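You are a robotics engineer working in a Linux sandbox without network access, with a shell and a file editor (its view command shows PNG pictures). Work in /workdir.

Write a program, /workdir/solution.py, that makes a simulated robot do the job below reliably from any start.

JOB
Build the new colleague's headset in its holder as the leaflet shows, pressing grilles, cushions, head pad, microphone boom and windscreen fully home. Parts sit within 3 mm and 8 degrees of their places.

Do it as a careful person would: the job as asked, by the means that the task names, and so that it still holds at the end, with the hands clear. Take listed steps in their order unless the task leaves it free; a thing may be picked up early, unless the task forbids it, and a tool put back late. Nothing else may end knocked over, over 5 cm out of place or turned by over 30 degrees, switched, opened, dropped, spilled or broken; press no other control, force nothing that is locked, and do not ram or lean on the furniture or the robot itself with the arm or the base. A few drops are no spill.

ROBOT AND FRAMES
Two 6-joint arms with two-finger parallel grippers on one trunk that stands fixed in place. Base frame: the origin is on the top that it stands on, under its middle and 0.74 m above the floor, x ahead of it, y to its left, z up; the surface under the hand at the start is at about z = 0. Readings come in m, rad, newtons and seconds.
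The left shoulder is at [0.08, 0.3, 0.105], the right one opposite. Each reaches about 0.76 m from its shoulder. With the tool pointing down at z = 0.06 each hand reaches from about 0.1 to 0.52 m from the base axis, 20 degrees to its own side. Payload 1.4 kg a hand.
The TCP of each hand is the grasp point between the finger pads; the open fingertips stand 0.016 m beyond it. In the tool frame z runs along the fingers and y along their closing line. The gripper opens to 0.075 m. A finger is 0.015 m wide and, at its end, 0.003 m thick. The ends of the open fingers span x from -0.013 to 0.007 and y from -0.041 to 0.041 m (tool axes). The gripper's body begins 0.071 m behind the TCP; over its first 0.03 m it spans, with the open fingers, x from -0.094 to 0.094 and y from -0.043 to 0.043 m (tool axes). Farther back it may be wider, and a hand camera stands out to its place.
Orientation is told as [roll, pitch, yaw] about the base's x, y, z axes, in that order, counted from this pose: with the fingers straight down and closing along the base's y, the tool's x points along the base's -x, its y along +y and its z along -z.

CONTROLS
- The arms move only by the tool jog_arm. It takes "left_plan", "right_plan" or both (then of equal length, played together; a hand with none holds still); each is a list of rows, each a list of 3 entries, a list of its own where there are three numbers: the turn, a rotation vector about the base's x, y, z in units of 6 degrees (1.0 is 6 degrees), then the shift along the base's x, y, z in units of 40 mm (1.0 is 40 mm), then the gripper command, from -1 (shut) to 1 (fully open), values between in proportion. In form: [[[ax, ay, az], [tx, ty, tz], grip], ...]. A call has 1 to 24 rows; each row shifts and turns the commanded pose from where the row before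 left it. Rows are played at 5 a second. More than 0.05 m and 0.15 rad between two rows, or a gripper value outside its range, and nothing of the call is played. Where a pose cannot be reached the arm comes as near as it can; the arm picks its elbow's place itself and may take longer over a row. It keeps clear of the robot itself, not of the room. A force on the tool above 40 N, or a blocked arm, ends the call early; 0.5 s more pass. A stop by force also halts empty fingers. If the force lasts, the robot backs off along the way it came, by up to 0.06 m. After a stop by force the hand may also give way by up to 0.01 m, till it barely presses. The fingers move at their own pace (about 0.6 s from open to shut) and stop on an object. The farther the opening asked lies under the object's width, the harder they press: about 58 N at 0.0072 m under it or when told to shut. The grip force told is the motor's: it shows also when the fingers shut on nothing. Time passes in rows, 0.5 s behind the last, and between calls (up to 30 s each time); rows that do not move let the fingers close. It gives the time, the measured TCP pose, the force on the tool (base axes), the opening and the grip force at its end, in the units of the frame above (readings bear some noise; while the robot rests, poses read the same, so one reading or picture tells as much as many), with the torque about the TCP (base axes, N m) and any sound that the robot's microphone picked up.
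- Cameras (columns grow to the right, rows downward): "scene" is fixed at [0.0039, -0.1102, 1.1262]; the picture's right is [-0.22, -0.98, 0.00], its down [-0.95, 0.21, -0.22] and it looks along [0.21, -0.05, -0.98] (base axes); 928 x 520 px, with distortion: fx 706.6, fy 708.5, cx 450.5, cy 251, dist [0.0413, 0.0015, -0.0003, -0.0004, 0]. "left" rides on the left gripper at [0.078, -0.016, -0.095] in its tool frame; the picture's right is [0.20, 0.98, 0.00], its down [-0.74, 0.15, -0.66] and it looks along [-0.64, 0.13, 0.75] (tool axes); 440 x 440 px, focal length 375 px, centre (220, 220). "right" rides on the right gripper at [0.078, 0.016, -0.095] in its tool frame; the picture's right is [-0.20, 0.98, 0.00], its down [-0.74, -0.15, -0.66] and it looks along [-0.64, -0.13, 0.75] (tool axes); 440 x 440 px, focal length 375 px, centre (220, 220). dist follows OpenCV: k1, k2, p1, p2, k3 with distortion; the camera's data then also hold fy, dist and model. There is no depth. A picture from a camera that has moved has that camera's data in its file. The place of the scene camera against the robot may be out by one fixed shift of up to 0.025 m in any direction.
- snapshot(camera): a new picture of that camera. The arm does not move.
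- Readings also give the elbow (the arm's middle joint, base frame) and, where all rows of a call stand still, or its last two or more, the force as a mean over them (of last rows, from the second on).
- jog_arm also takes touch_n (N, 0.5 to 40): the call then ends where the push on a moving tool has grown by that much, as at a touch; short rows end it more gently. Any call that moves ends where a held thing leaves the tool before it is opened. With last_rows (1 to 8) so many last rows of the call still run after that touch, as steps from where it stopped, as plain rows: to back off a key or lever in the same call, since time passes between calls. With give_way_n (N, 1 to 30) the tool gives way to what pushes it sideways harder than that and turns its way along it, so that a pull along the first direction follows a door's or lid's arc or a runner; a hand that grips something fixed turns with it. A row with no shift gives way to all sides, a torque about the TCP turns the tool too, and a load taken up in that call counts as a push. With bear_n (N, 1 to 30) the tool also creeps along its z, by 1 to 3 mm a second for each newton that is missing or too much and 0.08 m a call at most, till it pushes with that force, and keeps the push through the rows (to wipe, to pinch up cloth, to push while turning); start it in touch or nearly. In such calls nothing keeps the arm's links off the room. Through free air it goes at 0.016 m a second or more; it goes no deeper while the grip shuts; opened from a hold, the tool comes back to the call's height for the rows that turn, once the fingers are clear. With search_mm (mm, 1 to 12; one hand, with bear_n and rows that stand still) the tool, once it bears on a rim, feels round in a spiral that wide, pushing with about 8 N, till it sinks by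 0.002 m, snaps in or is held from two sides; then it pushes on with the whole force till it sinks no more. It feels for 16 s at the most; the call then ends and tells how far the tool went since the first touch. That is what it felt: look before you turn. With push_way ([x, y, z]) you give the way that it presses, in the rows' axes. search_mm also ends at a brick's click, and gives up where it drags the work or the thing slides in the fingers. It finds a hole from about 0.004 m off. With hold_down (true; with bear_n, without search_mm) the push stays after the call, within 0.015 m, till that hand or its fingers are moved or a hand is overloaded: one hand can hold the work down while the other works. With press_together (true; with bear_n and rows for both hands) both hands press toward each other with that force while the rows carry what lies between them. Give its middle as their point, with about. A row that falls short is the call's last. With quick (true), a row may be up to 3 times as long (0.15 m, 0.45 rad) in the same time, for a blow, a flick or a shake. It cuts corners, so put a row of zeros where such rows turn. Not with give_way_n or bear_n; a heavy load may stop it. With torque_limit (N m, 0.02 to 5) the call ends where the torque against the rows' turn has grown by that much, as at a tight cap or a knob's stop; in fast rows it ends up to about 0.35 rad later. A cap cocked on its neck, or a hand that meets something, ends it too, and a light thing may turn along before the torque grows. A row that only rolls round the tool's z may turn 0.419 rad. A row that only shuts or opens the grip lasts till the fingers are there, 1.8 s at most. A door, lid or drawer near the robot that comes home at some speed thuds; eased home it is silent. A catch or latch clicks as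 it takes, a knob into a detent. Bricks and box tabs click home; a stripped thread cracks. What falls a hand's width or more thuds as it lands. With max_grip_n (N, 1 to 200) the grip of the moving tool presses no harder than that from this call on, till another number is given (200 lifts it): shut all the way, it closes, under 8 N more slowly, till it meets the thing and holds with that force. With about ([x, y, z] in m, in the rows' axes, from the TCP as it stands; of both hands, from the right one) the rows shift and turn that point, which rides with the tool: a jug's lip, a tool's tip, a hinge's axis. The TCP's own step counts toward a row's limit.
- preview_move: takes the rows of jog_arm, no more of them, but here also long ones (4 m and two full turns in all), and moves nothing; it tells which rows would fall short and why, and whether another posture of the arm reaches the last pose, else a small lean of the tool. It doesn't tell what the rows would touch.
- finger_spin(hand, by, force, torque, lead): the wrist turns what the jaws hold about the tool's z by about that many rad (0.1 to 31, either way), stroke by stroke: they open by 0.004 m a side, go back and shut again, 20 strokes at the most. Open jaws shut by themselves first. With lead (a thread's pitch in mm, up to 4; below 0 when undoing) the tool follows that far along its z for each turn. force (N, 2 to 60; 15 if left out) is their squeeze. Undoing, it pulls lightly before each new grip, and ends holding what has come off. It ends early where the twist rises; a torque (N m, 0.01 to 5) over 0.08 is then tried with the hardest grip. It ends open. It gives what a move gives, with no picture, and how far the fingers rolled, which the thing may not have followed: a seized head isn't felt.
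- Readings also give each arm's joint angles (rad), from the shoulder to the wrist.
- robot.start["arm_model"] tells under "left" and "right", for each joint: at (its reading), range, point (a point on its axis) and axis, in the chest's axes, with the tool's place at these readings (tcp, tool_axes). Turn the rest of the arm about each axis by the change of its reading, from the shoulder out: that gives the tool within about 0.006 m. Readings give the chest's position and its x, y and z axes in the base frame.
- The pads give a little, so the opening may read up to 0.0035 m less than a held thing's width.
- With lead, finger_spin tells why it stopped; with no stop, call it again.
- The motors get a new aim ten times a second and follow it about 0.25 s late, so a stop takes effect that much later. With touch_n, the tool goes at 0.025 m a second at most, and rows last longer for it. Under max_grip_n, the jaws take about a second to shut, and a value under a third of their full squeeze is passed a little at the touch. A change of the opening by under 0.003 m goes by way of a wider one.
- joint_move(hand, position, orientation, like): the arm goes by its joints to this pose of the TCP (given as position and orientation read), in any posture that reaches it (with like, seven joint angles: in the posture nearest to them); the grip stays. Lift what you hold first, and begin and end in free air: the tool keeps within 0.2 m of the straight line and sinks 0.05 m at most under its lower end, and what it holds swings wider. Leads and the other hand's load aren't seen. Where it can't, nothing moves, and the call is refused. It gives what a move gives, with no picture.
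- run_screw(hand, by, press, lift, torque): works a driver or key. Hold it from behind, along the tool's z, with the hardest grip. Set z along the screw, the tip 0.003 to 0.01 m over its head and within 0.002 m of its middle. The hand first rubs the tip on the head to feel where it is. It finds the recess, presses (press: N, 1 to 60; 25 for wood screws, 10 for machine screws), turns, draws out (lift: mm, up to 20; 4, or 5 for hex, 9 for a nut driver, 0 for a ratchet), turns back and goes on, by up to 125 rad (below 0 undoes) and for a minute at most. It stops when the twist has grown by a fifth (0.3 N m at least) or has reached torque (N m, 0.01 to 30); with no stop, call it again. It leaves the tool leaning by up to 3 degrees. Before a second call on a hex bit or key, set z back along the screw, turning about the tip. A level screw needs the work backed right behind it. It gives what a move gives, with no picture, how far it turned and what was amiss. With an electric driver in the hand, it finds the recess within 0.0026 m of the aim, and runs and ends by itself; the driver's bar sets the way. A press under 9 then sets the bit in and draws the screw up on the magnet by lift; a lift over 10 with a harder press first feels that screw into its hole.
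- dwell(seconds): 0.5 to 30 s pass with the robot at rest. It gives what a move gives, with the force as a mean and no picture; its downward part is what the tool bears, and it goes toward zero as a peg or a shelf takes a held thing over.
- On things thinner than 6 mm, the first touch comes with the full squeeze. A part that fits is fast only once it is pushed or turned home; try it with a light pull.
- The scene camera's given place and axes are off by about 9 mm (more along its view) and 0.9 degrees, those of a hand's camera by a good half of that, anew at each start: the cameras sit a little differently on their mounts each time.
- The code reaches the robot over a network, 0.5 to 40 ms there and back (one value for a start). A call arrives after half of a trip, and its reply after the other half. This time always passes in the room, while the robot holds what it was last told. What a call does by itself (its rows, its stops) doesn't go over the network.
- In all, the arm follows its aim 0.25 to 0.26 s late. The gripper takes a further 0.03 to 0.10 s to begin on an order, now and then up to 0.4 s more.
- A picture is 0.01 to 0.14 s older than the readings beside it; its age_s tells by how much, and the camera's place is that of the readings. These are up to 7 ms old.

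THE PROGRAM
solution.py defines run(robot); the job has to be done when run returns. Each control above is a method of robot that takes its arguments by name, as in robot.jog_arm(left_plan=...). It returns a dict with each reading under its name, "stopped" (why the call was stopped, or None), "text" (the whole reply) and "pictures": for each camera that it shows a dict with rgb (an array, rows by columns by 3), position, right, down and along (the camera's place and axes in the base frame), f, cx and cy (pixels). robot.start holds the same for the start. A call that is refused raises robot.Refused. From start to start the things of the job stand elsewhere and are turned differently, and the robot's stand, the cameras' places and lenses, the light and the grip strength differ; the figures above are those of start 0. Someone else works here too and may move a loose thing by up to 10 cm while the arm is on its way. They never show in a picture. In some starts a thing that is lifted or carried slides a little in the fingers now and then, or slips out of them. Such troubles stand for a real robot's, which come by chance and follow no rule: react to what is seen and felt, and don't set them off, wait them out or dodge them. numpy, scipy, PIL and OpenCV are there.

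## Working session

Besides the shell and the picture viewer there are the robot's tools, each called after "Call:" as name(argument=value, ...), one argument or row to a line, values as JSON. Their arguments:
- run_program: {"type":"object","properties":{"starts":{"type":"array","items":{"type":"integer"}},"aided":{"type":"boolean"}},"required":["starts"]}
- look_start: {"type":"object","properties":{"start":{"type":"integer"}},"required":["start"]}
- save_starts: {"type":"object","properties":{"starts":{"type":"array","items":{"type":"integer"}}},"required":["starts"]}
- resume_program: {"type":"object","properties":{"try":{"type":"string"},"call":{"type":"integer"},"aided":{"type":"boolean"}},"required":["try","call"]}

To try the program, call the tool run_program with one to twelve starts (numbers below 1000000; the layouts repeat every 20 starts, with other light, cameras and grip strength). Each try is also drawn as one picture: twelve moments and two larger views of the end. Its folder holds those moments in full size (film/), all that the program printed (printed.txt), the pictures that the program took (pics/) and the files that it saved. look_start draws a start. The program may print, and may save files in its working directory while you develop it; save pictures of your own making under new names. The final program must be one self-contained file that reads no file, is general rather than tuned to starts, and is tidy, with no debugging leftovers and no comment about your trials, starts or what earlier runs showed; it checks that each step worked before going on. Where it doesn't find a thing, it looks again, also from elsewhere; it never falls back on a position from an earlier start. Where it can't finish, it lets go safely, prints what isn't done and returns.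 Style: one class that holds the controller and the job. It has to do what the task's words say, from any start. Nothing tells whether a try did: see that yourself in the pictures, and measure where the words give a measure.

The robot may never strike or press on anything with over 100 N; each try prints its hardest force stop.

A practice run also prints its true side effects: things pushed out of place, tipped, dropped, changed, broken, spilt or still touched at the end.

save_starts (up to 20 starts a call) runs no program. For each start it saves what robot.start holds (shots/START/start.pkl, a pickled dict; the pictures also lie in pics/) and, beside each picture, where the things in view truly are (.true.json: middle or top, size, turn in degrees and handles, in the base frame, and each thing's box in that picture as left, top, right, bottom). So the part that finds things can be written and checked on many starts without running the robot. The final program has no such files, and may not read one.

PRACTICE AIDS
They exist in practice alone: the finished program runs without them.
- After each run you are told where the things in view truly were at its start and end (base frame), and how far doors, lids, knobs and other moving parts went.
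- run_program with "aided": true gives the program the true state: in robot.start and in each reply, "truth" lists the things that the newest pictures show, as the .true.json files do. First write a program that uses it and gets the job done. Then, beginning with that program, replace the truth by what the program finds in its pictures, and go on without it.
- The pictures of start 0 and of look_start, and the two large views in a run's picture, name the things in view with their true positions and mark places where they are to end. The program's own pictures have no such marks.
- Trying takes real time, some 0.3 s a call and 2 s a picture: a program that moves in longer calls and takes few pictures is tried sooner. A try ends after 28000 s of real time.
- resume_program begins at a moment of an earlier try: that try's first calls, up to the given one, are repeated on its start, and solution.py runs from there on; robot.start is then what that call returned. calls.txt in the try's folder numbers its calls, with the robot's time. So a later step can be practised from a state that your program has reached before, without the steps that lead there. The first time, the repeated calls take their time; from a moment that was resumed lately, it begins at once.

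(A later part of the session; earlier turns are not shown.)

```bash
cd /workdir && ls && wc -l src/*.py headset.py && cat rs.sh tr.sh why.py
```

```text
__pycache__
aims.py
atlib.py
ba.py
ba0.py
ba_band.py
ba_boom.py
ba_views.py
calls.py
collect.py
detgal.py
dettest.py
dev.py
devrun.py
devview.py
dt2.py
dt3.py
e.py
ed.py
exp.py
explib.py
feas.py
finger.pkl
fitfinger.py
fitholder.py
fitparts.py
gal.py
gr.py
headset.py
headset033.py
headset034.py
headset035.py
headset039.py
headset044.py
headset046.py
holder.pkl
inject.py
kin.py
lastpics.py
loc.py
locshow.py
mk.sh
mkstate.py
parts.pkl
pics
pics.py
poses0.pkl
prev.py
rawpics.py
reachmap.py
rectv.py
refit.py
reloc.py
rep.py
replay.py
rs.sh
runs
shim.py
shots
show.py
slides.py
solution.py
src
src_ctx10
src_ctx11
src_ctx4
src_ctx5
src_ctx6
src_ctx7
src_ctx8
start0
surveys.py
survtest.py
svlib.py
t.py
t2.py
tools.py
toss.py
tosslib.py
tr.sh
v
vis.py
why.py
zoom.py
   126 src/1_geometry.py
   326 src/2_shapes.py
   355 src/3_pictures.py
   380 src/4_control.py
   222 src/5_seeing.py
   443 src/6_handling.py
   212 src/7_building.py
     4 src/9_run.py
  2068 headset.py
  4136 total
grep -E "TOSS|DROP|LOCATE|SALVAGE|LETGO|BACK False|CHECK False|PLAY CUT|< (pick|mount) False|> (drag|poke)" runs/$1/trace.txt | sed -e 's/  */ /g; s/\. / /g; s/\.\]/]/g; s/LOCATE [a-z ]*/L /' | awk -v a=${2:-0} -v z=${3:-99999} '{n=substr($1,2)+0} n>=a&&n<=z' | cut -c1-150
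#!/bin/sh
# tr.sh RUN first last : compact trace
awk -v a=${2:-0} -v z=${3:-99999} '{n=substr($1,2)+0} n>=a&&n<=z' runs/$1/trace.txt | grep -v "learn see_held ok\|learn see_holder ok\|< glance\|< search\|> search\|STATE\|> line_up\|> push_home\|< line_up True\|> check" | sed 's/  */ /g; s/hand out of reach, approached as far as the arm can//' | cut -c1-150 | awk '/> glance/{g=g" "$1; next} {if(g!=""){print "glance" g; g=""} print} END{if(g!="")print "glance" g}'
"""python3 why.py RUN x y KIND first last: replays a try and tells what each survey made of this place."""
import sys,io,os,importlib.util
folder='/workdir/runs/'+sys.argv[1]; p0=np0=(float(sys.argv[2]),float(sys.argv[3])); kn=sys.argv[4]; a,z=map(int,sys.argv[5:7])
spec=importlib.util.spec_from_file_location('headset',folder+'/headset_used.py'); H=importlib.util.module_from_spec(spec); sys.modules['headset']=H; spec.loader.exec_module(H)
from devrun import *
R=Replay(folder); os.chdir('/tmp'); T=traced(H,R,io.StringIO()); kind=getattr(H,kn); keep=[]
class W(T):
    def survey(s,view,arm=None):
        n=len(R.calls)
        if n>z: raise SystemExit
        v=s.blank_known(view,arm); p=np.array([*p0,0.005])
        sh=H.shows(v,'table',p+H.ring(10,count=6)*H.MM)
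        if n>=a and np.isfinite(sh).any():
            cells=H.TABLE[np.linalg.norm(H.TABLE-p,axis=1)<0.06]
            sp=H.spot_parts(v,kind,cells,0.003)
            print(n,arm.name if arm else 'scene','d %.2f'%np.linalg.norm(p-v.camera[:3,3]),[(t[:2,3].round(3),round(float(sc),2)) for t,sc in sp[:2]],end=' ')
            if sp and arm:
                f=H.fit_part(v,kind,sp[0][0]); print('fit sup %.2f score %.2f shown %.2f n %d'%(f.support,f.score,f.shown,f.count),end='')
            print('odds %.3f'%s.odds[np.linalg.norm(H.TABLE-p,axis=1).argmin()])
            keep.append((n,v,arm and arm.name))
        return T.survey(s,view,arm)
    def glance(s,point,span):
        if len(R.calls)>=a: print('   glance',len(R.calls),point[:2].round(2),span)
        return T.glance(s,point,span)
try: W(R).build()
except SystemExit: pass
pickle.dump(keep,open('/tmp/why.pkl','wb'))
```

```bash
cd /workdir && cat src/5_seeing.py
```

```text
    # ------------------------------------------------------------ seeing

    def picture(self, camera):
        reply = self.robot.snapshot(camera=camera)
        self.listen(reply)
        return view_of(reply["pictures"][camera])

    def overview(self, view=None):
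        """A picture of the whole table, with the arms blanked out."""
        view = view or self.picture("scene")
        if self.scene_eye is not None:
            view.camera = self.holder() @ self.scene_eye
        view.hidden = self.arms_in(view)
        return view

    def look(self, arm):
        """A picture from a hand, with its own fingers blanked out."""
        view = self.picture(arm.name)
        self.blank_fingers(arm, view)
        return view

    def blank_fingers(self, arm, view):
        view.camera = self.camera(arm, self.x)
        view.hidden = grown(paint(view, finger_shape(self.width(arm)), inverse(self.eye(arm, self.x))), 3)

    def outlooks(self, arm, point, span, yaws=np.radians(ANY_TURN[::2]), floor=0.04):
        """Tool poses from which the camera sees a point, and their cost: low for a steep, free view from span away."""
        R = (spun(2, yaws)[:, None] @ spun(1, np.radians([20, 0, -20, -40, -60])) @ DOWN).reshape(-1, 1, 4, 4)
        spans, ray = span * np.array([0.8, 1, 1.3, 1.7, 2.2]), np.array([0, -0.17, 0.985])
        T = (pose(point) @ R @ pose(-carry(arm.eye, np.outer(spans, ray)))).reshape(-1, 4, 4)
        cameras, solids = T @ arm.eye, self.solids()
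        sight = np.linspace(cameras[:, :3, 3], point, 12, axis=1)[:, :-2]
        links, radii = link_balls(forward(arm.model, self.solve(arm, T)[0]).points)
        own = np.linalg.norm(sight[:, :, None] - links[:, None, :8], axis=-1) - radii[:8]
        others = np.linalg.norm(sight[:, :, None] - self.other(arm).parked[0], axis=-1) - self.other(arm).parked[1]
        covered = np.min([own.min(2), others.min(2), gaps(solids, sight)], 0).min(1) < 0.003
        cost = self.rate(arm, T, OPEN, solids, floor, self.load(arm)) + 3 * (1 + cameras[:, 2, :3] @ ray) + 3 * covered
        cost += 2 * abs(np.log(distance(cameras, pose(point)) / span)) + 0.1 * self.effort(arm, T)
        return T, cost + self.random.uniform(0, 0.2, len(T))

    def look_from(self, arm, poses, cost):
        """A picture from the cheapest of these tool poses that the arm gets to, or None."""
        for best in cost.argsort()[:4]:
            if np.isfinite(cost[best]) and self.travel(arm, poses[best]):
                return self.look(arm)

    def arms_in(self, view, arm=None):
        """Where a picture shows the arms. arm is the one whose camera took it."""
        mask = np.zeros(view.hidden.shape, np.uint8)
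        for other in self.arms:
            q = self.joints(other)
            centres, radii = arm_balls(other.model, other.side, q + self.bend(other, q, self.x))
            for centre, radius in list(zip(carry(inverse(view.camera), centres), radii))[:7 if other is arm else None]:
                if centre[2] > 0.06:
                    u, v = np.clip(pixels(view, centre), -3000, 3000)
                    cv2.circle(mask, (int(u), int(v)), int(0.8 * radius * view.f[0] / centre[2]), 1, -1)
        return mask > 0

    def blank_known(self, view, arm=None):
        """The view with the robot, the holder and the leaflet blanked out too. The arms' foot plates count as table."""
        back, masks = inverse(view.camera), dict(colours(view))
        shape = PLATE_SHAPE + self.assembly() + ([] if self.leaflet is None else placed(LEAFLET_SHAPE, self.leaflet))
        known = paint(view, placed(shape, self.holder()) + [piece(lathe([(50, 0), (50, 60)]), None, 1)], back) > 0
        plates = [piece(box(*np.outer(FOOT_PLATE, (-0.5, 0.5))) + a.model.point[0] * (1, 1, 0) / MM, None, 1)
                  for a in self.arms]
        plates = (paint(view, plates, back) > 0) & masks["dark"]
        masks.update({"table": masks["table"] | plates, "not dark": masks["not dark"] | plates,
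                      "dark": masks["dark"] & ~plates})
        hidden = view.hidden | known | (arm is not None and self.arms_in(view, arm))
        return Record(**{**vars(view), "colours": masks, "hidden": hidden})

    def blank_before(self, view, kind, T):
        """The view with those pieces of the headset blanked out that may hide a part at T."""
        H = self.holder()
        T, eye = inverse(H) @ T, (inverse(H) @ view.camera)[:3, 3]
        toward = (eye - T[:3, 3]) * (1, 1, 0)
        foot, nose = carry(T, kind.hull)[:, 2].min(), carry(T, [kind.nose])[0]
        front = [p for p in self.assembly() + CUP_WALLS if p.points[:, 2].max() > foot
                 and (p.points.mean(0) - nose) @ toward > 0.006 * np.linalg.norm(toward)]
        return Record(**{**vars(view), "hidden": view.hidden | grown(paint(view, front, inverse(view.camera) @ H), 4)})

    def assembly(self):
        """The shape of the headset as far as it is built."""
        shape = frame_shape()
        for side in (-1, 1):
            inside = [s for s in self.mounted if np.allclose(s.seat[:2, 3], (0, side * CUP * MM))]
            shape += cup_shape(side, len(inside) + bool(inside))
            shape += placed(inside[-1].kind.shape, inside[-1].seat, 8) if inside else []
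        for s in self.mounted:
            shape += placed(s.kind.shape, s.seat, 8) if s.seat[0, 3] else []
        return shape

    def spot_holder(self, view, cells, yaws):
        """The holder's pose in the camera's frame if a picture shows it, else None."""
        for T, _ in spot(view, HOLDER_MARKS, cells, yaws, 0.05)[:5]:
            width = 0.012 * view.f[0] / distance(view.camera, T)
            doubt = spread((0.02, 0.02, 0.015), (0.04, 0.04, 0.1))
            found = free_fit(view, PLATE_SHAPE + self.assembly(), T, doubt, width)
            if found.support > 0.4 and found.count > 100:
                return found.pose

    def see_holder(self, arm, view):
        """Corrects the estimate by the headset in a hand's picture, looking farther around where it doesn't fit."""
        def seen_as(x):
            return inverse(self.camera(arm, x)) @ self.holder(x)

        shape, slack = self.assembly(), spread((0.0012, 0.0012, 0), (0, 0, 0.01))
        seen = self.learn(view, shape, seen_as, HOLDER, slack, 0.38 if arm.held is None else 0.25)
        if not seen and arm.held is None:
            around = carry(self.holder(), box(np.arange(0.01, 0.17, 0.005), np.arange(-0.08, 0.08, 0.005), (0,)))
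            start = self.spot_holder(view, around, heading(self.holder()) + np.radians(np.arange(-16, 17, 4)))
            seen = start is not None and self.learn(view, shape, seen_as, HOLDER, slack, 0.3, [start])
        elif not seen:
            self.loosen(HOLDER, spread((0.002, 0.002, 0.001), (0, 0, 0.02)))
        view.camera = self.camera(arm, self.x)
        return seen

    def see_fingers(self, arm, view):
        """Finds where the camera sits on the hand by the fingers' outlines, and blanks them out anew."""
        ends = Record(**{**vars(view), "hidden": np.indices(view.hidden.shape)[0] >= 340})
        tips = inverse(self.eye(arm, self.x)) @ pose(box(*[(-0.006, 0, 0.006)] * 3))
        seen = self.learn(ends, finger_shape(self.width(arm)), lambda x: inverse(self.eye(arm, x)),
                          arm.first + MOUNT, 0, 0.35, tips)
        self.blank_fingers(arm, view)
        return seen

    def calibrate(self, arm):
        """Learns an arm's errors from its fingers and from the holder, seen from several sides."""
        arm.calibrated = True
        radial = np.arctan2(*(self.holder()[:2, 3] - arm.model.point[0, :2])[::-1])
        fingers_seen = holder_seen = 0
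        for x, span, roll, arm.grip in CALIBRATION_VIEWS:
            point, yaws = carry(self.holder(), [(x, 0, 0.04)])[0], radial + np.radians([-20, 0, 20]) + roll * DEG
            view = self.look_from(arm, *self.outlooks(arm, point, span, yaws))
            if view is None:
                continue
            fingers_seen += self.see_fingers(arm, view)
            if self.see_holder(arm, view):
                holder_seen += 1
                self.survey(view, arm)
        return fingers_seen >= 1 and holder_seen >= 2

    def see_leaflet(self, view):
        """Finds the leaflet behind the holder, in the holder's frame."""
        H = self.holder()
        yaws = heading(H) + np.radians(np.arange(-15, 16, 3))
        cells = carry(H, box(np.arange(0.17, 0.33, 0.008), np.arange(-0.3, 0.3, 0.01), (0,)))
        places = np.c_[np.repeat(cells, len(yaws), 0), np.tile(yaws, len(cells))]
        fits = [free_fit(view, LEAFLET_SHAPE, T, spread((0.03, 0.03, 0.002), (0.01, 0.02, 0.1)), 10)
                for T, _ in peaks(places, match(view, LEAFLET_MARKS, places, 0.02, 0.85), 0.035)[:8]]
        best = max(fits, key=lambda f: f.support, default=None)
        if best is not None and best.support > 0.3:
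            self.leaflet = inverse(H) @ laid_flat(view, best.pose, 0)

    def survey(self, view, arm=None):
        """Notes the loose parts and the bare table that a picture shows. What a hand's camera shows is
        checked by its outline; what the scene camera shows stays a hint, as do blobs that may be a fallen part."""
        view = self.blank_known(view, arm)
        table = shows(view, "table", TABLE)
        seen = ~np.isnan(table) & (np.linalg.norm(TABLE - view.camera[:3, 3], axis=1) < (0.55 if arm else 1.8))
        self.bare |= seen & (table == 1)
        lower = 0.1 * self.odds if arm else np.where(table == 1, np.minimum(self.odds, 0.1), self.odds)
        self.odds = np.where(seen, lower, self.odds)
        found, fixtures = [], self.solids(parts=False)
        cells = TABLE[seen & (gaps(fixtures, TABLE + 0.008 * UP) > 0.004)]
        for kind in self.wanted():
            for T, score in spot_parts(view, kind, cells, 0.15 if arm else 0.4)[:4]:
                if arm is None:
                    found.append(Record(kind=kind, pose=T, score=score, sure=False))
                else:
                    due = score > 0.9 and kind is STEPS[len(self.mounted)].kind
                    found += sightings(view, kind, T, score, 0.25 if due else 0.35)
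            if kind.name in self.dropped:
                for T, _ in spot_blobs(view, kind, cells):
                    score = 0.3 * np.exp(-distance(T, self.dropped[kind.name]) / 0.15)
                    found.append(Record(kind=kind, pose=T, score=score, sure=False))
        self.strike_off([p for p in self.loose if (arm or not p.sure)
                         and (shows(view, "table", carry(p.pose, ring(8, 2) * MM)) == 1).all()])
        found, kept = [p for p in found if gaps(fixtures, p.pose[:3, 3] * (1, 1, 0) + 0.012 * UP) > 0.0065], []
        for p in sorted(sorted(found, key=lambda p: -p.score) + self.loose, key=lambda p: not p.sure):
            if not any(distance(p.pose, o.pose) < 0.022 and (o.sure or o.kind is p.kind) for o in kept):
                kept.append(p)
        self.loose = kept

    def wanted(self):
        return [kind for kind in KINDS if any(s.kind is kind for s in STEPS[len(self.mounted):])]

    def find_holder(self, view):
        """Looks for the holder all over a picture. Gives its pose in the camera's frame, or None."""
        cells = box(np.arange(0.1, 0.65, 0.006), np.arange(-0.5, 0.5, 0.006), (0,))
        seen = self.spot_holder(view, cells, np.radians(np.arange(-90, 91, 5)))
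        if seen is not None:
            self.holder_anchor = laid_flat(view, seen, 0)
            self.forget(HOLDER, spread((0.025, 0.025, 0.0002), (0.0005, 0.0005, 0.04)))
        return seen

    def get_bearings(self):
        """Draws the arms back till the holder and the leaflet are found, and calibrates the arm that is to build."""
        scenes, seen = [self.overview(view_of(self.reading["pictures"]["scene"]))], None
        for posture in LOOKOUTS:
            for arm in self.arms:
                q = self.joints(arm)
                self.follow(arm, [q, np.r_[min(q[0] - 0.4, (q[0] + posture[0]) / 2), q[1:]], posture])
            scenes.insert(0, self.overview())
            for scene in scenes:
                seen = self.find_holder(scene) if seen is None else seen
            for arm in self.arms:
                if self.holder_anchor is None:
                    self.find_holder(self.look(arm))
            for scene in scenes:
                if self.holder_anchor is not None and self.leaflet is None:
                    self.see_leaflet(scene)
            if self.leaflet is not None:
                break
        if self.holder_anchor is None:
            raise RuntimeError("the holder wasn't found")
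        self.prepare(self.arms[self.radii(self.holder()[:3, 3]).argmin()])
        self.scene_eye = inverse(self.holder()) @ scenes[0].camera if seen is None else inverse(seen)
        for scene in scenes[::-1]:
            scene.camera = self.holder() @ self.scene_eye
            self.survey(scene)
```

```bash
cd /workdir && cat src/6_handling.py
```

```text
    # ------------------------------------------------------------ finding parts

    def glance(self, point, span):
        """Surveys the table around a point with the hand that sees it best."""
        choices = [(arm, *self.outlooks(arm, point, span)) for arm in self.arms]
        for arm, poses, cost in sorted(choices, key=lambda choice: choice[2].min() + 0.5 * (not choice[0].calibrated)):
            self.prepare(arm)
            arm.grip = OPEN
            view = self.look_from(arm, poses, cost)
            if view is not None:
                self.survey(view, arm)
                return

    def prepare(self, arm):
        if not arm.calibrated and not self.calibrate(arm):
            raise RuntimeError(f"the {arm.name} hand's camera doesn't find the holder")

    def find(self, kind):
        """The loose parts of a kind. Follows the hints and searches the table by turns.
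        The more often a part was tried in vain, the longer it looks for another one first."""
        followed = []
        for turn_number in range(70):
            known = [p for p in self.loose if p.kind is kind
                     and min(sum(distance(p.pose, T) < 0.02 for T in self.tried), 12) <= turn_number + 2]
            if any(p.sure for p in known):
                return [p for p in known if p.sure]
            if known and 3 * len(followed) < 2 * (turn_number + 1):
                hint = max(known, key=lambda p: p.score * 0.3 ** sum(distance(p.pose, T) < 0.04 for T in followed))
                followed.append(hint.pose)
                self.glance(hint.pose[:3, 3], 0.2)
                if kind.name in self.dropped and not any(p.sure for p in self.nearby(kind, hint.pose, 0.04)):
                    self.rummage(kind, hint.pose, 0.1)
                self.strike_off([p for p in self.nearby(kind, hint.pose, 0.03) if not p.sure])
            else:
                self.search()
        raise RuntimeError(f"no {kind.name} was found within reach")

    def nearby(self, kind, T, reach):
        return [p for p in self.loose if p.kind is kind and np.hypot(*(p.pose - T)[:2, 3]) < reach]

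    def strike_off(self, parts):
        self.loose = [p for p in self.loose if not any(p is part for part in parts)]

    def search(self):
        """Looks at the whole table anew, and then closely where a part most likely lies unseen."""
        self.survey(self.overview())
        bare = cv2.erode(self.bare.reshape(TABLE_GRID).astype(np.uint8), np.ones((5, 5), np.uint8))
        table = cv2.fillConvexPoly(np.zeros(TABLE_GRID), cv2.convexHull(cv2.findNonZero(bare)), 1).ravel()
        x, y, _ = carry(inverse(self.holder()), TABLE).T
        likely = (table > 0) & (TABLE[:, 0] > -0.05) & ((x < 0.19) | (abs(y) > 0.2))
        free = (abs(self.radii(TABLE).min(0) - 0.415) < 0.36) & (gaps(self.solids(), TABLE + 0.01 * UP) > 0.005)
        odds = self.odds * np.where(likely, 1, 0.01) * free
        point = TABLE[(cv2.blur(odds.reshape(TABLE_GRID), (31, 31)).ravel() * odds ** 0.25).argmax()]
        self.odds[np.linalg.norm(TABLE - point, axis=1) < 0.05] *= 0.3
        self.glance(point, 0.27)

    def miss(self, kind, point):
        """Notes that a part lies somewhere around this point."""
        self.odds += 10 * np.exp(-np.square((TABLE - point)[:, :2] / 0.09).sum(1))
        self.loose.append(Record(kind=kind, pose=flat(*point[:2], 0, kind.rest), score=1.0, sure=False))

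    def look_around(self, point, span):
        """Views of a point from three sides, with the fingers well above what may lie there."""
        arm, views = self.arms[abs(self.radii(point) - 0.3).argmin()], []
        self.prepare(arm)
        arm.grip = OPEN
        radial = np.arctan2(*(point[:2] - arm.model.point[0, :2])[::-1])
        for roll in (0, -75, 75):
            yaws = radial + np.radians([-20, 0, 20]) + roll * DEG
            view = self.look_from(arm, *self.outlooks(arm, point, span, yaws, point[2] + 0.06))
            if view is None:
                continue
            if len(outline(view, self.assembly(), inverse(view.camera) @ self.holder()).points) > 250:
                self.see_holder(arm, view)
            self.survey(view, arm)
            view.hidden |= self.arms_in(view, arm)
            views.append(view)
        return views

    def locate(self, kind, point, reach, views, guesses):
        """The separate poses within reach of a point at which these views show a part lying anyhow; the best first."""
        masked, solids, pitch = [], self.solids(frame=False), np.clip(kind.size[0] / 8, 0.003, 0.005)
        for view in views:
            T, known = inverse(view.camera) @ self.holder(), np.zeros_like(view.hidden)
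            edges = pixels(view, carry(T, outline(view, PLATE_SHAPE + self.assembly(), T).points))
            known[tuple(np.int32(np.round(edges)).T[::-1])] = True
            view.edges = edge_map(view, grown(known, 2))
            masked.append(Record(**{**vars(view), "hidden": view.hidden | grown(known, 2)}))
        cells = box(*[np.arange(-reach, reach, pitch)] * 2, np.arange(0.005, 0.095, pitch)) + point * (1, 1, 0)
        borne = np.minimum(gaps(self.solids(), cells), cells[:, 2]) < kind.size[0] / 2 + 0.003
        cells = coloured_cells(views, kind, cells[borne & (gaps(solids, cells) > 0.002)])
        fits, found = [], []
        for T in [T @ kind.core for T in guesses] + (rough_poses(views, kind, cells)[:8] if len(cells) else []):
            free = [self.blank_before(view, kind, T @ inverse(kind.core)) for view in masked]
            fits += [fit_in_views(free, kind, T @ flip @ inverse(kind.core)) for flip in attitudes(kind)[1]]
        for part in sorted(fits, key=lambda part: -part.score):
            separate = all(distance(part.pose, other.pose) > kind.size[0] for other in found)
            if separate and gaps(solids, (part.pose @ kind.core)[:3, 3]) > 0:
                found.append(part)
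        return found

    def rummage(self, kind, T, reach):
        """Looks from several sides for parts that lie anyhow around T, and lists them anew. What seemed to lie flat
        there stays listed if these views tell nothing better."""
        point = (T @ kind.core)[:3, 3]
        views = self.look_around(point, 0.17 + 0.6 * reach)
        listed = self.nearby(kind, T, reach)
        self.strike_off(listed)
        found = [p for p in self.locate(kind, point, reach, views, [p.pose for p in listed][:4]) if p.score > 14]
        for part in found:
            self.strike_off(self.nearby(kind, part.pose, 0.03))
            if lies_flat(kind, part.pose):
                part.pose = flat(*part.pose[:2, 3], heading(part.pose), kind.rest)
        found = found or [p for p in listed if p.sure and lies_flat(kind, p.pose)]
        self.loose += found
        return found

    # ------------------------------------------------------------ planning

    def radii(self, points):
        """How far points lie from each arm's foot."""
        return np.array([np.linalg.norm(points[..., :2] - arm.model.point[0, :2], axis=-1) for arm in self.arms])

    def reach(self, arm, kind, T, opening, solids, back=0.04 * UP, grips=None, lean=np.pi / 2):
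        """By grip and spin: the cost of having the fingers at a part that stands at T, a step back, and drawn out."""
        tools = T @ kind.spins @ (kind.grips if grips is None else grips)[:, None]
        upright, cramped = -tools[..., 2, 2], self.solve(arm, shifted(tools, 0.03 * upward(tools)))[1] < 0.03
        cost = self.rate(arm, tools, opening, solids, 0.002) + self.rate(arm, shifted(tools, back), opening, solids)
        cost += 0.5 * cramped + 0.05 * self.effort(arm, tools)
        return cost + np.where(upright > np.cos(lean), 4 - 4 * upright, np.inf)

    def reach_seat(self, arm, step, grips=None):
        """By grip and spin: the cost of bringing a part to its seat. The camera should be able to see its nose."""
        H, grips = self.holder(), step.kind.grips if grips is None else grips
        back = -H[:3, :3] @ step.way * (step.stroke + 0.015)
        radius = np.linalg.norm(arm.model.point[0] - (H @ step.seat)[:3, 3])
        blind = grips[:, :3, 0] @ step.kind.nose < 0
        solids = self.solids(frame=False)
        cost = self.reach(arm, step.kind, H @ step.seat, step.kind.ajar, solids, back, grips, step.lean)
        return cost + 2 * radius + 10 * max(radius - 0.5, 0) + 2 * blind[:, None]

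    def takes(self, kind, T, solids):
        """By arm and grip: the cost of taking a part that stands at T."""
        return np.array([self.reach(arm, kind, T, kind.wide, solids, kind.hover).min(1) for arm in self.arms])

    def cheapest(self, cost, part, place=None):
        arm, grip = np.unravel_index(cost.argmin(), cost.shape)
        return Record(cost=cost.min(), arm=self.arms[arm], grip=part.kind.grips[grip], part=part, place=place)

    def plan(self, part, onward):
        """The cheapest way to take a part: for its seat at once, or to set it down in a handier place first.
        onward: by arm and grip, the cost of bringing it to its seat."""
        solids = self.solids(part)
        take = self.takes(part.kind, part.pose, solids)
        plans = [self.cheapest(take + onward, part)]
        if plans[0].cost > onward.min() + 1 and np.isfinite(take).any():
            for T in self.free_places(part.kind, self.arms[onward.min(1).argmin()], solids):
                there = self.takes(part.kind, T, solids)
                plans.append(self.cheapest(take + there + (there + onward).min() + 0.3, part, T))
        return min(plans, key=lambda plan: plan.cost)

    def free_places(self, kind, arm, solids):
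        """Poses on the bare table for a part, the handiest for this arm first."""
        size = int((kind.size[0] / 2 + 0.02) / CELL) * 2 + 1
        bare = cv2.blur(self.bare.reshape(TABLE_GRID).astype(float), (size, size))[::6, ::6].ravel()
        cells = TABLE.reshape(*TABLE_GRID, 3)[::6, ::6].reshape(-1, 3)
        room, radii = gaps(solids, cells) - kind.size[0] / 2, self.radii(cells)
        cost = (abs(radii[int(arm.side > 0)] - 0.3) + abs(np.minimum(radii[int(arm.side < 0)], 0.5) - 0.3)
                + 3 * np.maximum(0.06 - room, 0) + 0.5 * (1 - bare))
        order = [i for i in cost.argsort() if bare[i] > 0.8 and room[i] > 0.02][:12]
        yaws = np.radians([0] if kind.round else ANY_TURN[::3])
        return flat(*cells[order, :2].T[..., None], yaws, kind.rest).reshape(-1, 4, 4)

    def rakes(self, part, angle):
        """Poses of the shut hand that draw a part in this direction, with the fingertips on the table behind it
        or hooked over its top edge; for each a pose above it from which to look at the part, and their cost."""
        x, _, z = carry(flat(0, 0, heading(part.pose) - angle, part.kind.rest), part.kind.hull).T
        slopes = np.tan(np.maximum(RAKE_TILTS, 0))
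        behind = np.c_[x.min() - 0.008 - slopes * (z.max() - 0.004), 0 * slopes, 0.004 + 0 * slopes]
        hooked = 0 * behind + (x[z > z.max() - 0.003].min() - 0.005, 0, max(z.max() - 0.007, 0.004))
        swings = np.radians([0, 35, -35])[:, None, None]
        hands = spun(2, swings) @ spun(1, RAKE_TILTS) @ spun(2, np.radians([[90], [-90]])) @ DOWN @ pose(-TIPS)
        tools = flat(*part.pose[:2, 3], angle) @ pose(np.array([behind, hooked])[:, None, None]) @ hands
        ups = part.pose[:3, 3] * (1, 1, 0) + (part.kind.size[2] + 0.027) * UP - carry(tools, [TIPS])[..., 0, :]
        cost = np.reshape([0, 0.4], (2, 1, 1, 1)) + abs(swings) + 1 + tools[..., 2, 2]
        return tools.reshape(-1, 4, 4), shifted(tools, ups * (0.5, 0.5, 1)).reshape(-1, 4, 4), cost.ravel()

    def plan_drag(self, part):
        """The cheapest way to slide a part over the table to where there is more room and an easier reach."""
        kind, solids, plans = part.kind, self.solids(part), []
        turns = spun(2, np.radians([0] if kind.round else [0, 40, -40]))
        for angle in np.radians(np.arange(0, 360, 15)):
            ways = np.outer(np.linspace(0, 0.16, 17), spun(2, angle)[:3, 0])
            path = part.pose[:3, 3] + ways
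            room, radii = gaps(solids, path + 0.004 * UP) - kind.size[0] / 2, self.radii(path).min(0)
            blocked = np.maximum.accumulate(room < min(room[0] - 0.002, 0.008))
            cost = (8 * np.maximum(abs(radii - 0.31) - 0.1, 0) + 60 * np.maximum(radii - max(radii[0], 0.5), 0)
                    + 25 * np.maximum(0.05 - room, 0))
            tools, aboves, strain = self.rakes(part, angle)
            for arm in self.arms:
                start = strain + (self.rate(arm, tools, 0, solids) + self.rate(arm, aboves, 0, solids)) / 3
                for end in [end for end in (3, 6, 9, 12, 16) if not blocked[end] and np.isfinite(start).any()]:
                    some = start.argsort()[:20]
                    onward = sum(self.rate(arm, shifted(tools[some], k * ways[end]), 0, solids) for k in (0.5, 1)) / 3
                    total = start[some] + onward
                    best = some[total.argmin()]
                    plans.append(Record(cost=total.min() + cost[end] + 0.02 * end + self.random.uniform(0, 0.15),
                                        arm=arm, tool=tools[best], above=aboves[best], way=ways[end]))
        plans = sorted(plans, key=lambda plan: plan.cost)[:30]
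        for plan in plans:
            ends = shifted(part.pose @ turns, plan.way)
            plan.cost += 2 * np.mean([np.isinf(self.takes(kind, T, solids)).all() for T in ends])
        return min(plans, key=lambda plan: plan.cost, default=Record(cost=np.inf))

    def plan_salvage(self, part):
        """The cheapest way to take a part that lies anyhow. The fingers may graze the headset's frame."""
        solids, plans = self.solids(part, frame=False), []
        for width, grips, strain in grips_anyhow(part.kind, part.pose):
            tools = part.pose @ grips
            for arm, radius in zip(self.arms, self.radii(part.pose[:3, 3])):
                for play in (0.014, 0.007):
                    opening = min(width + play, OPEN)
                    balls = np.vstack(hand_balls(arm.side, opening))
                    room = gaps(FRAME_SOLIDS, carry(inverse(self.holder()) @ tools, balls[:, :3])) - balls[:, 3]
                    cost = (strain + np.maximum(1 - room.min(1) / 0.002, 0) ** 2 - 60 * play + 3 * max(radius - 0.4, 0)
                            + self.rate(arm, tools, opening, solids) + self.random.uniform(0, 0.2)
                            + self.rate(arm, shifted(tools, part.kind.hover), opening, solids))
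                    grip = grips[cost.argmin()]
                    plans.append(Record(cost=cost.min(), arm=arm, grip=grip, width=width, opening=opening))
        return min(plans, key=lambda plan: plan.cost, default=Record(cost=np.inf))

    def tipped_places(self, arm):
        """Poses on the bare table that the held part can take with the hand aslant, the most upright first.
        Where it stays tipped, a hand should be able to take it again aslant the other way."""
        kind, solids, opening = arm.held, self.solids(), self.release_width(arm)
        yaws, tilts = spun(2, np.radians(ANY_TURN[::3]))[:, None], np.radians(np.arange(-70, 71, 5))
        parts = yaws @ spun(1, tilts) @ DOWN @ self.part()
        lowest = carry(parts, kind.hull)[..., 2:].min(-2)
        parts = shifted(parts, -(parts @ kind.middle)[..., :3, 3] * (1, 1, 0) - lowest * UP)
        spots = np.unique(self.free_places(kind, arm, solids)[:, :3, 3] * (1, 1, 0), axis=0)
        parts = shifted(parts, spots[:, None, None])
        regrips = shifted(yaws @ spun(1, np.radians([40, -40])) @ DOWN, spots[:, None, None] + 0.03 * UP)
        onward = np.minimum(*[np.minimum(self.rate(hand, regrips, opening, solids), 3) for hand in self.arms])
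        cost = self.rate(arm, shifted(parts @ inverse(self.part()), 0.002 * UP), opening, solids, 0.002)
        cost += 3 * slant(kind, parts) + 15 * np.maximum(0.1 - gaps(solids, parts[..., :3, 3]), 0)
        cost += (slant(kind, parts) > 0.4) * onward[..., 1 * (tilts > 0)]
        return parts.reshape(-1, 4, 4)[cost.argsort(None)[:10]]

    # ------------------------------------------------------------ handling parts

    def see_part(self, arm, kind):
        """Corrects the estimate by the part that lies before the fingers."""
        view = self.blank_before(self.look(arm), kind, self.part())
        least = 0.3 if lies_flat(kind, self.part()) else 0.22
        return self.learn(view, kind.shape, lambda x: inverse(self.camera(arm, x)) @ self.part(x), PART,
                          spread((0.002, 0.002, 0.001), 0.05), least)

    def see_held(self, arm, view):
        """Corrects the estimate by the part in the fingers, and blanks it out of the view."""
        def seen_as(x):
            return inverse(self.eye(arm, x)) @ self.part(x)

        self.loosen(PART, spread((0.0002, 0.00005, 0.0002), (0.003, 0.01, 0.005)))
        shape, free = arm.held.shape, self.blank_before(view, arm.held, self.tool(arm) @ self.part())
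        covered = len(outline(free, shape, seen_as(self.x)).points) < 15
        lead = 0.11 * (arm.held is CUSHION)  # its edge is easily taken for the cup's
        seen = covered or self.learn(free, shape, seen_as, PART, spread((0.003, 0.0003, 0.003), (0.03, 0.12, 0.03)),
                                     lead=lead)
        view.hidden = view.hidden | grown(paint(view, shape, seen_as(self.x)), 3)
        return seen

    def hover(self, arm, T, opening):
        """Goes to T with the fingers open this wide. False if the hand doesn't get there."""
        arm.grip = opening
        if not self.travel(arm, T):
            arm.barred.append(self.solve(arm, T)[0])
            return False
        if abs(self.width(arm) - opening) > 0.002:
            self.set_grip(arm, opening)
        return True

    def still_there(self, arm, part):
        """Looks whether a part still lies where it was seen, if only half in view. If so, it is the part at hand."""
        kind, view = part.kind, self.look(arm)
        self.strike_off(self.nearby(kind, part.pose, 0.015))
        self.survey(view, arm)
        near = [p for p in self.nearby(kind, part.pose, 0.04) if p.sure]
        if not near:
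            found = fit_part(self.blank_known(view, arm), kind, part.pose)
            near = [Record(kind=kind, pose=laid_flat(view, found.pose, kind.rest), score=found.score, sure=True)]
            if min(found.support, found.shown, likeness(view, kind, near[0].pose)) < 0.3:
                arm.barred.append(self.joints(arm))
                self.miss(kind, part.pose[:3, 3])
                return False
            self.loose += near
        self.part_anchor = near[0].pose
        self.forget(PART, spread((0.005, 0.005, 0.0002), (0.002, 0.002, 0.1)))
        return distance(near[0].pose, part.pose) < 0.015

    def drag(self, part):
        """Slides a part that can't be taken where it lies."""
        kind, plan = part.kind, self.plan_drag(part)
        if not np.isfinite(plan.cost):
            return
        arm, over = plan.arm, (plan.above[2, 3] - plan.tool[2, 3] - 0.015) * UP
        self.prepare(arm)
        if self.hover(arm, plan.above, 0) and self.still_there(arm, part) and self.see_part(arm, kind):
            start = shifted(plan.tool, (self.part() - part.pose)[:3, 3])
            self.steer(arm, shifted(start, over))
            for share in np.linspace(0, 1, 2 + int(np.linalg.norm(plan.way) / 0.02)):
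                self.press(arm, shifted(start, share * plan.way), TIPS, -0.5 * UP)
            self.relax(arm)
            self.steer(arm, shifted(start, plan.way + over + 0.02 * UP))
            self.strike_off(self.nearby(kind, self.part(), 0.02))
            self.miss(kind, self.part()[:3, 3] + plan.way)

    def pick(self, arm, part, grip):
        """Takes a loose part with this grip. False if it isn't where it was seen, or wasn't caught."""
        kind = part.kind
        self.prepare(arm)
        cost = self.reach(arm, kind, part.pose, kind.wide, self.solids(part), kind.hover, grip[None])
        above = shifted(part.pose @ kind.spins[cost.argmin()] @ grip, kind.hover)
        if not (self.hover(arm, above, kind.wide) and self.still_there(arm, part)):
            return False
        turns = np.linalg.norm(step_between(self.part() @ kind.spins @ grip, self.tool(arm))[:, 3:], axis=1)
        if turns.min() > 0.25 or not self.grasp(arm, kind, kind.spins[turns.argmin()] @ grip, kind.caught):
            return False
        self.lift(arm)
        return self.see_held(arm, self.look(arm))

    def salvage(self, part):
        """Takes a part that lies askew or on the holder, and sets it on the table as upright as the hand can."""
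        kind, plan = part.kind, self.plan_salvage(part)
        self.tried.append(part.pose)
        if not np.isfinite(plan.cost):
            return
        arm = plan.arm
        self.prepare(arm)
        if not self.hover(arm, shifted(part.pose @ plan.grip, kind.hover), plan.opening):
            return
        self.part_anchor = part.pose
        self.forget(PART, spread(0.003, 0.05))
        if self.see_part(arm, kind) and self.grasp(arm, kind, plan.grip, (0.6 * plan.width, plan.width + 0.003)):
            if self.back_off(arm, UP):
                self.lift(arm)
                self.see_held(arm, self.look(arm))
                self.put_down(arm, self.tipped_places(arm))
                return
            self.let_go(arm, plan.opening)
        self.strike_off(self.nearby(kind, self.part(), 0.02))
        self.miss(kind, part.pose[:3, 3])

    def grasp(self, arm, kind, grip, caught):
        """Comes down on the part at hand, guided by the camera, and shuts the fingers. Goes back up if that fails.
        caught: between which widths the fingers hold the part."""
        way, opening = upward(self.part() @ grip), arm.grip
        there = all(self.steer(arm, shifted(self.part() @ grip, height * way)) and self.see_part(arm, kind)
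                    for height in (kind.size[2] + 0.01, 0.003))
        if there and lies_flat(kind, self.part()):
            there = self.feel_table(arm)
        there = there and self.steer(arm, self.part() @ grip)
        for tolerance in (0.0012, 0.0015, 0.0018, 0.0022, 0.003) if there else ():
            self.see_part(arm, kind)
            if self.trim(arm, self.part() @ grip, PADS, -UP, tolerance, 0.7 * tolerance):
                break
        if not there or distance(self.tool(arm), self.part() @ grip) > 0.004:
            arm.barred.append(self.solve(arm, self.part() @ grip)[0])
            self.lift(arm)
            return False
        slip, arm.caught = step_between(inverse(grip), inverse(self.tool(arm)) @ self.part()), caught
        self.set_grip(arm, 0, max_grip_n=30)
        self.strike_off(self.nearby(kind, self.part(), 0.02))
        if not self.holds(arm):
            self.miss(kind, self.part()[:3, 3])
            self.let_go(arm, opening)
            return False
        arm.held, self.part_anchor = kind, nudge(inverse(grip), slip * (1, 0, 1, kind.round, 1, kind.round))
        self.forget(PART, spread((0.001, 0.0005, 0.0006), (0.015, 0.03, 0.03)))
        return True

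    def release_width(self, arm):
        return min(self.width(arm) + 0.023, OPEN)

    def let_go(self, arm, opening):
        arm.held = None
        self.set_grip(arm, opening)
        self.lift(arm)

    def put_down(self, arm, places):
        """Sets the held part down on the table, at the first of these places that it gets to."""
        kind, opening = arm.held, self.release_width(arm)
        for T in places:
            grips = inverse(self.part())[None]
            cost = self.reach(arm, kind, shifted(T, 0.005 * UP), opening, self.solids(), grips=grips)[0]
            T = T @ kind.spins[cost.argmin()]
            if np.isfinite(cost.min()) and self.travel(arm, shifted(T @ inverse(self.part()), 0.035 * UP)):
                self.see_held(arm, self.look(arm))
                self.steer(arm, shifted(T @ inverse(self.part()), 0.004 * UP))
                self.press(arm, T @ inverse(self.part()), self.part()[:3, 3], -2 * UP)
                self.relax(arm)
                place = flat(*(self.tool(arm) @ self.part())[:2, 3], heading(T), kind.rest)
                self.loose.append(Record(kind=kind, pose=place, score=1.0, sure=lies_flat(kind, T)))
                self.let_go(arm, opening)
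                return
        raise RuntimeError(f"the {kind.name} can't be set down")

    def empty_hands(self):
        for arm in self.arms:
            if arm.held is not None:
                self.put_down(arm, [*self.free_places(arm.held, arm, self.solids()), *self.tipped_places(arm)])

    def follow_drop(self, arm):
        """Draws a hand up from where its part left it, and looks for the part below and in the headset, if near."""
        kind, arm.held, below = arm.held, None, flat(*(self.tool(arm) @ self.part())[:2, 3], 0, 0.03)
        self.lift(arm)
        self.dropped[kind.name] = below
        if not self.rummage(kind, below, 0.13):
            self.miss(kind, below[:3, 3])
            if distance(below, self.holder()) < 0.25:
                self.rummage(kind, self.holder() @ pose((0.04, 0, 0.03)), 0.13)

    def fetch(self, step, noise):
        """Does the next thing that it takes to get a step's part into a hand. Gives the arm once that is done."""
        kind, parts = step.kind, self.find(step.kind)
        if kind.name in self.dropped:
            parts = self.rummage(kind, min(parts, key=lambda p: lies_flat(kind, p.pose)).pose, 0.035)[:1]
            if not parts:
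                return None
            if not lies_flat(kind, parts[0].pose):
                self.salvage(parts[0])
                return None
        onward = np.array([self.reach_seat(arm, step).min(1) for arm in self.arms])
        onward += self.random.uniform(0, noise, onward.shape)
        plan = min((self.plan(part, onward) for part in parts), key=lambda plan: plan.cost)
        self.tried.append(plan.part.pose)
        if not np.isfinite(plan.cost):
            self.drag(plan.part)
        elif self.pick(plan.arm, plan.part, plan.grip):
            if plan.place is None:
                return plan.arm
            self.put_down(plan.arm, [plan.place, *self.free_places(kind, plan.arm, self.solids())])
        return None
```

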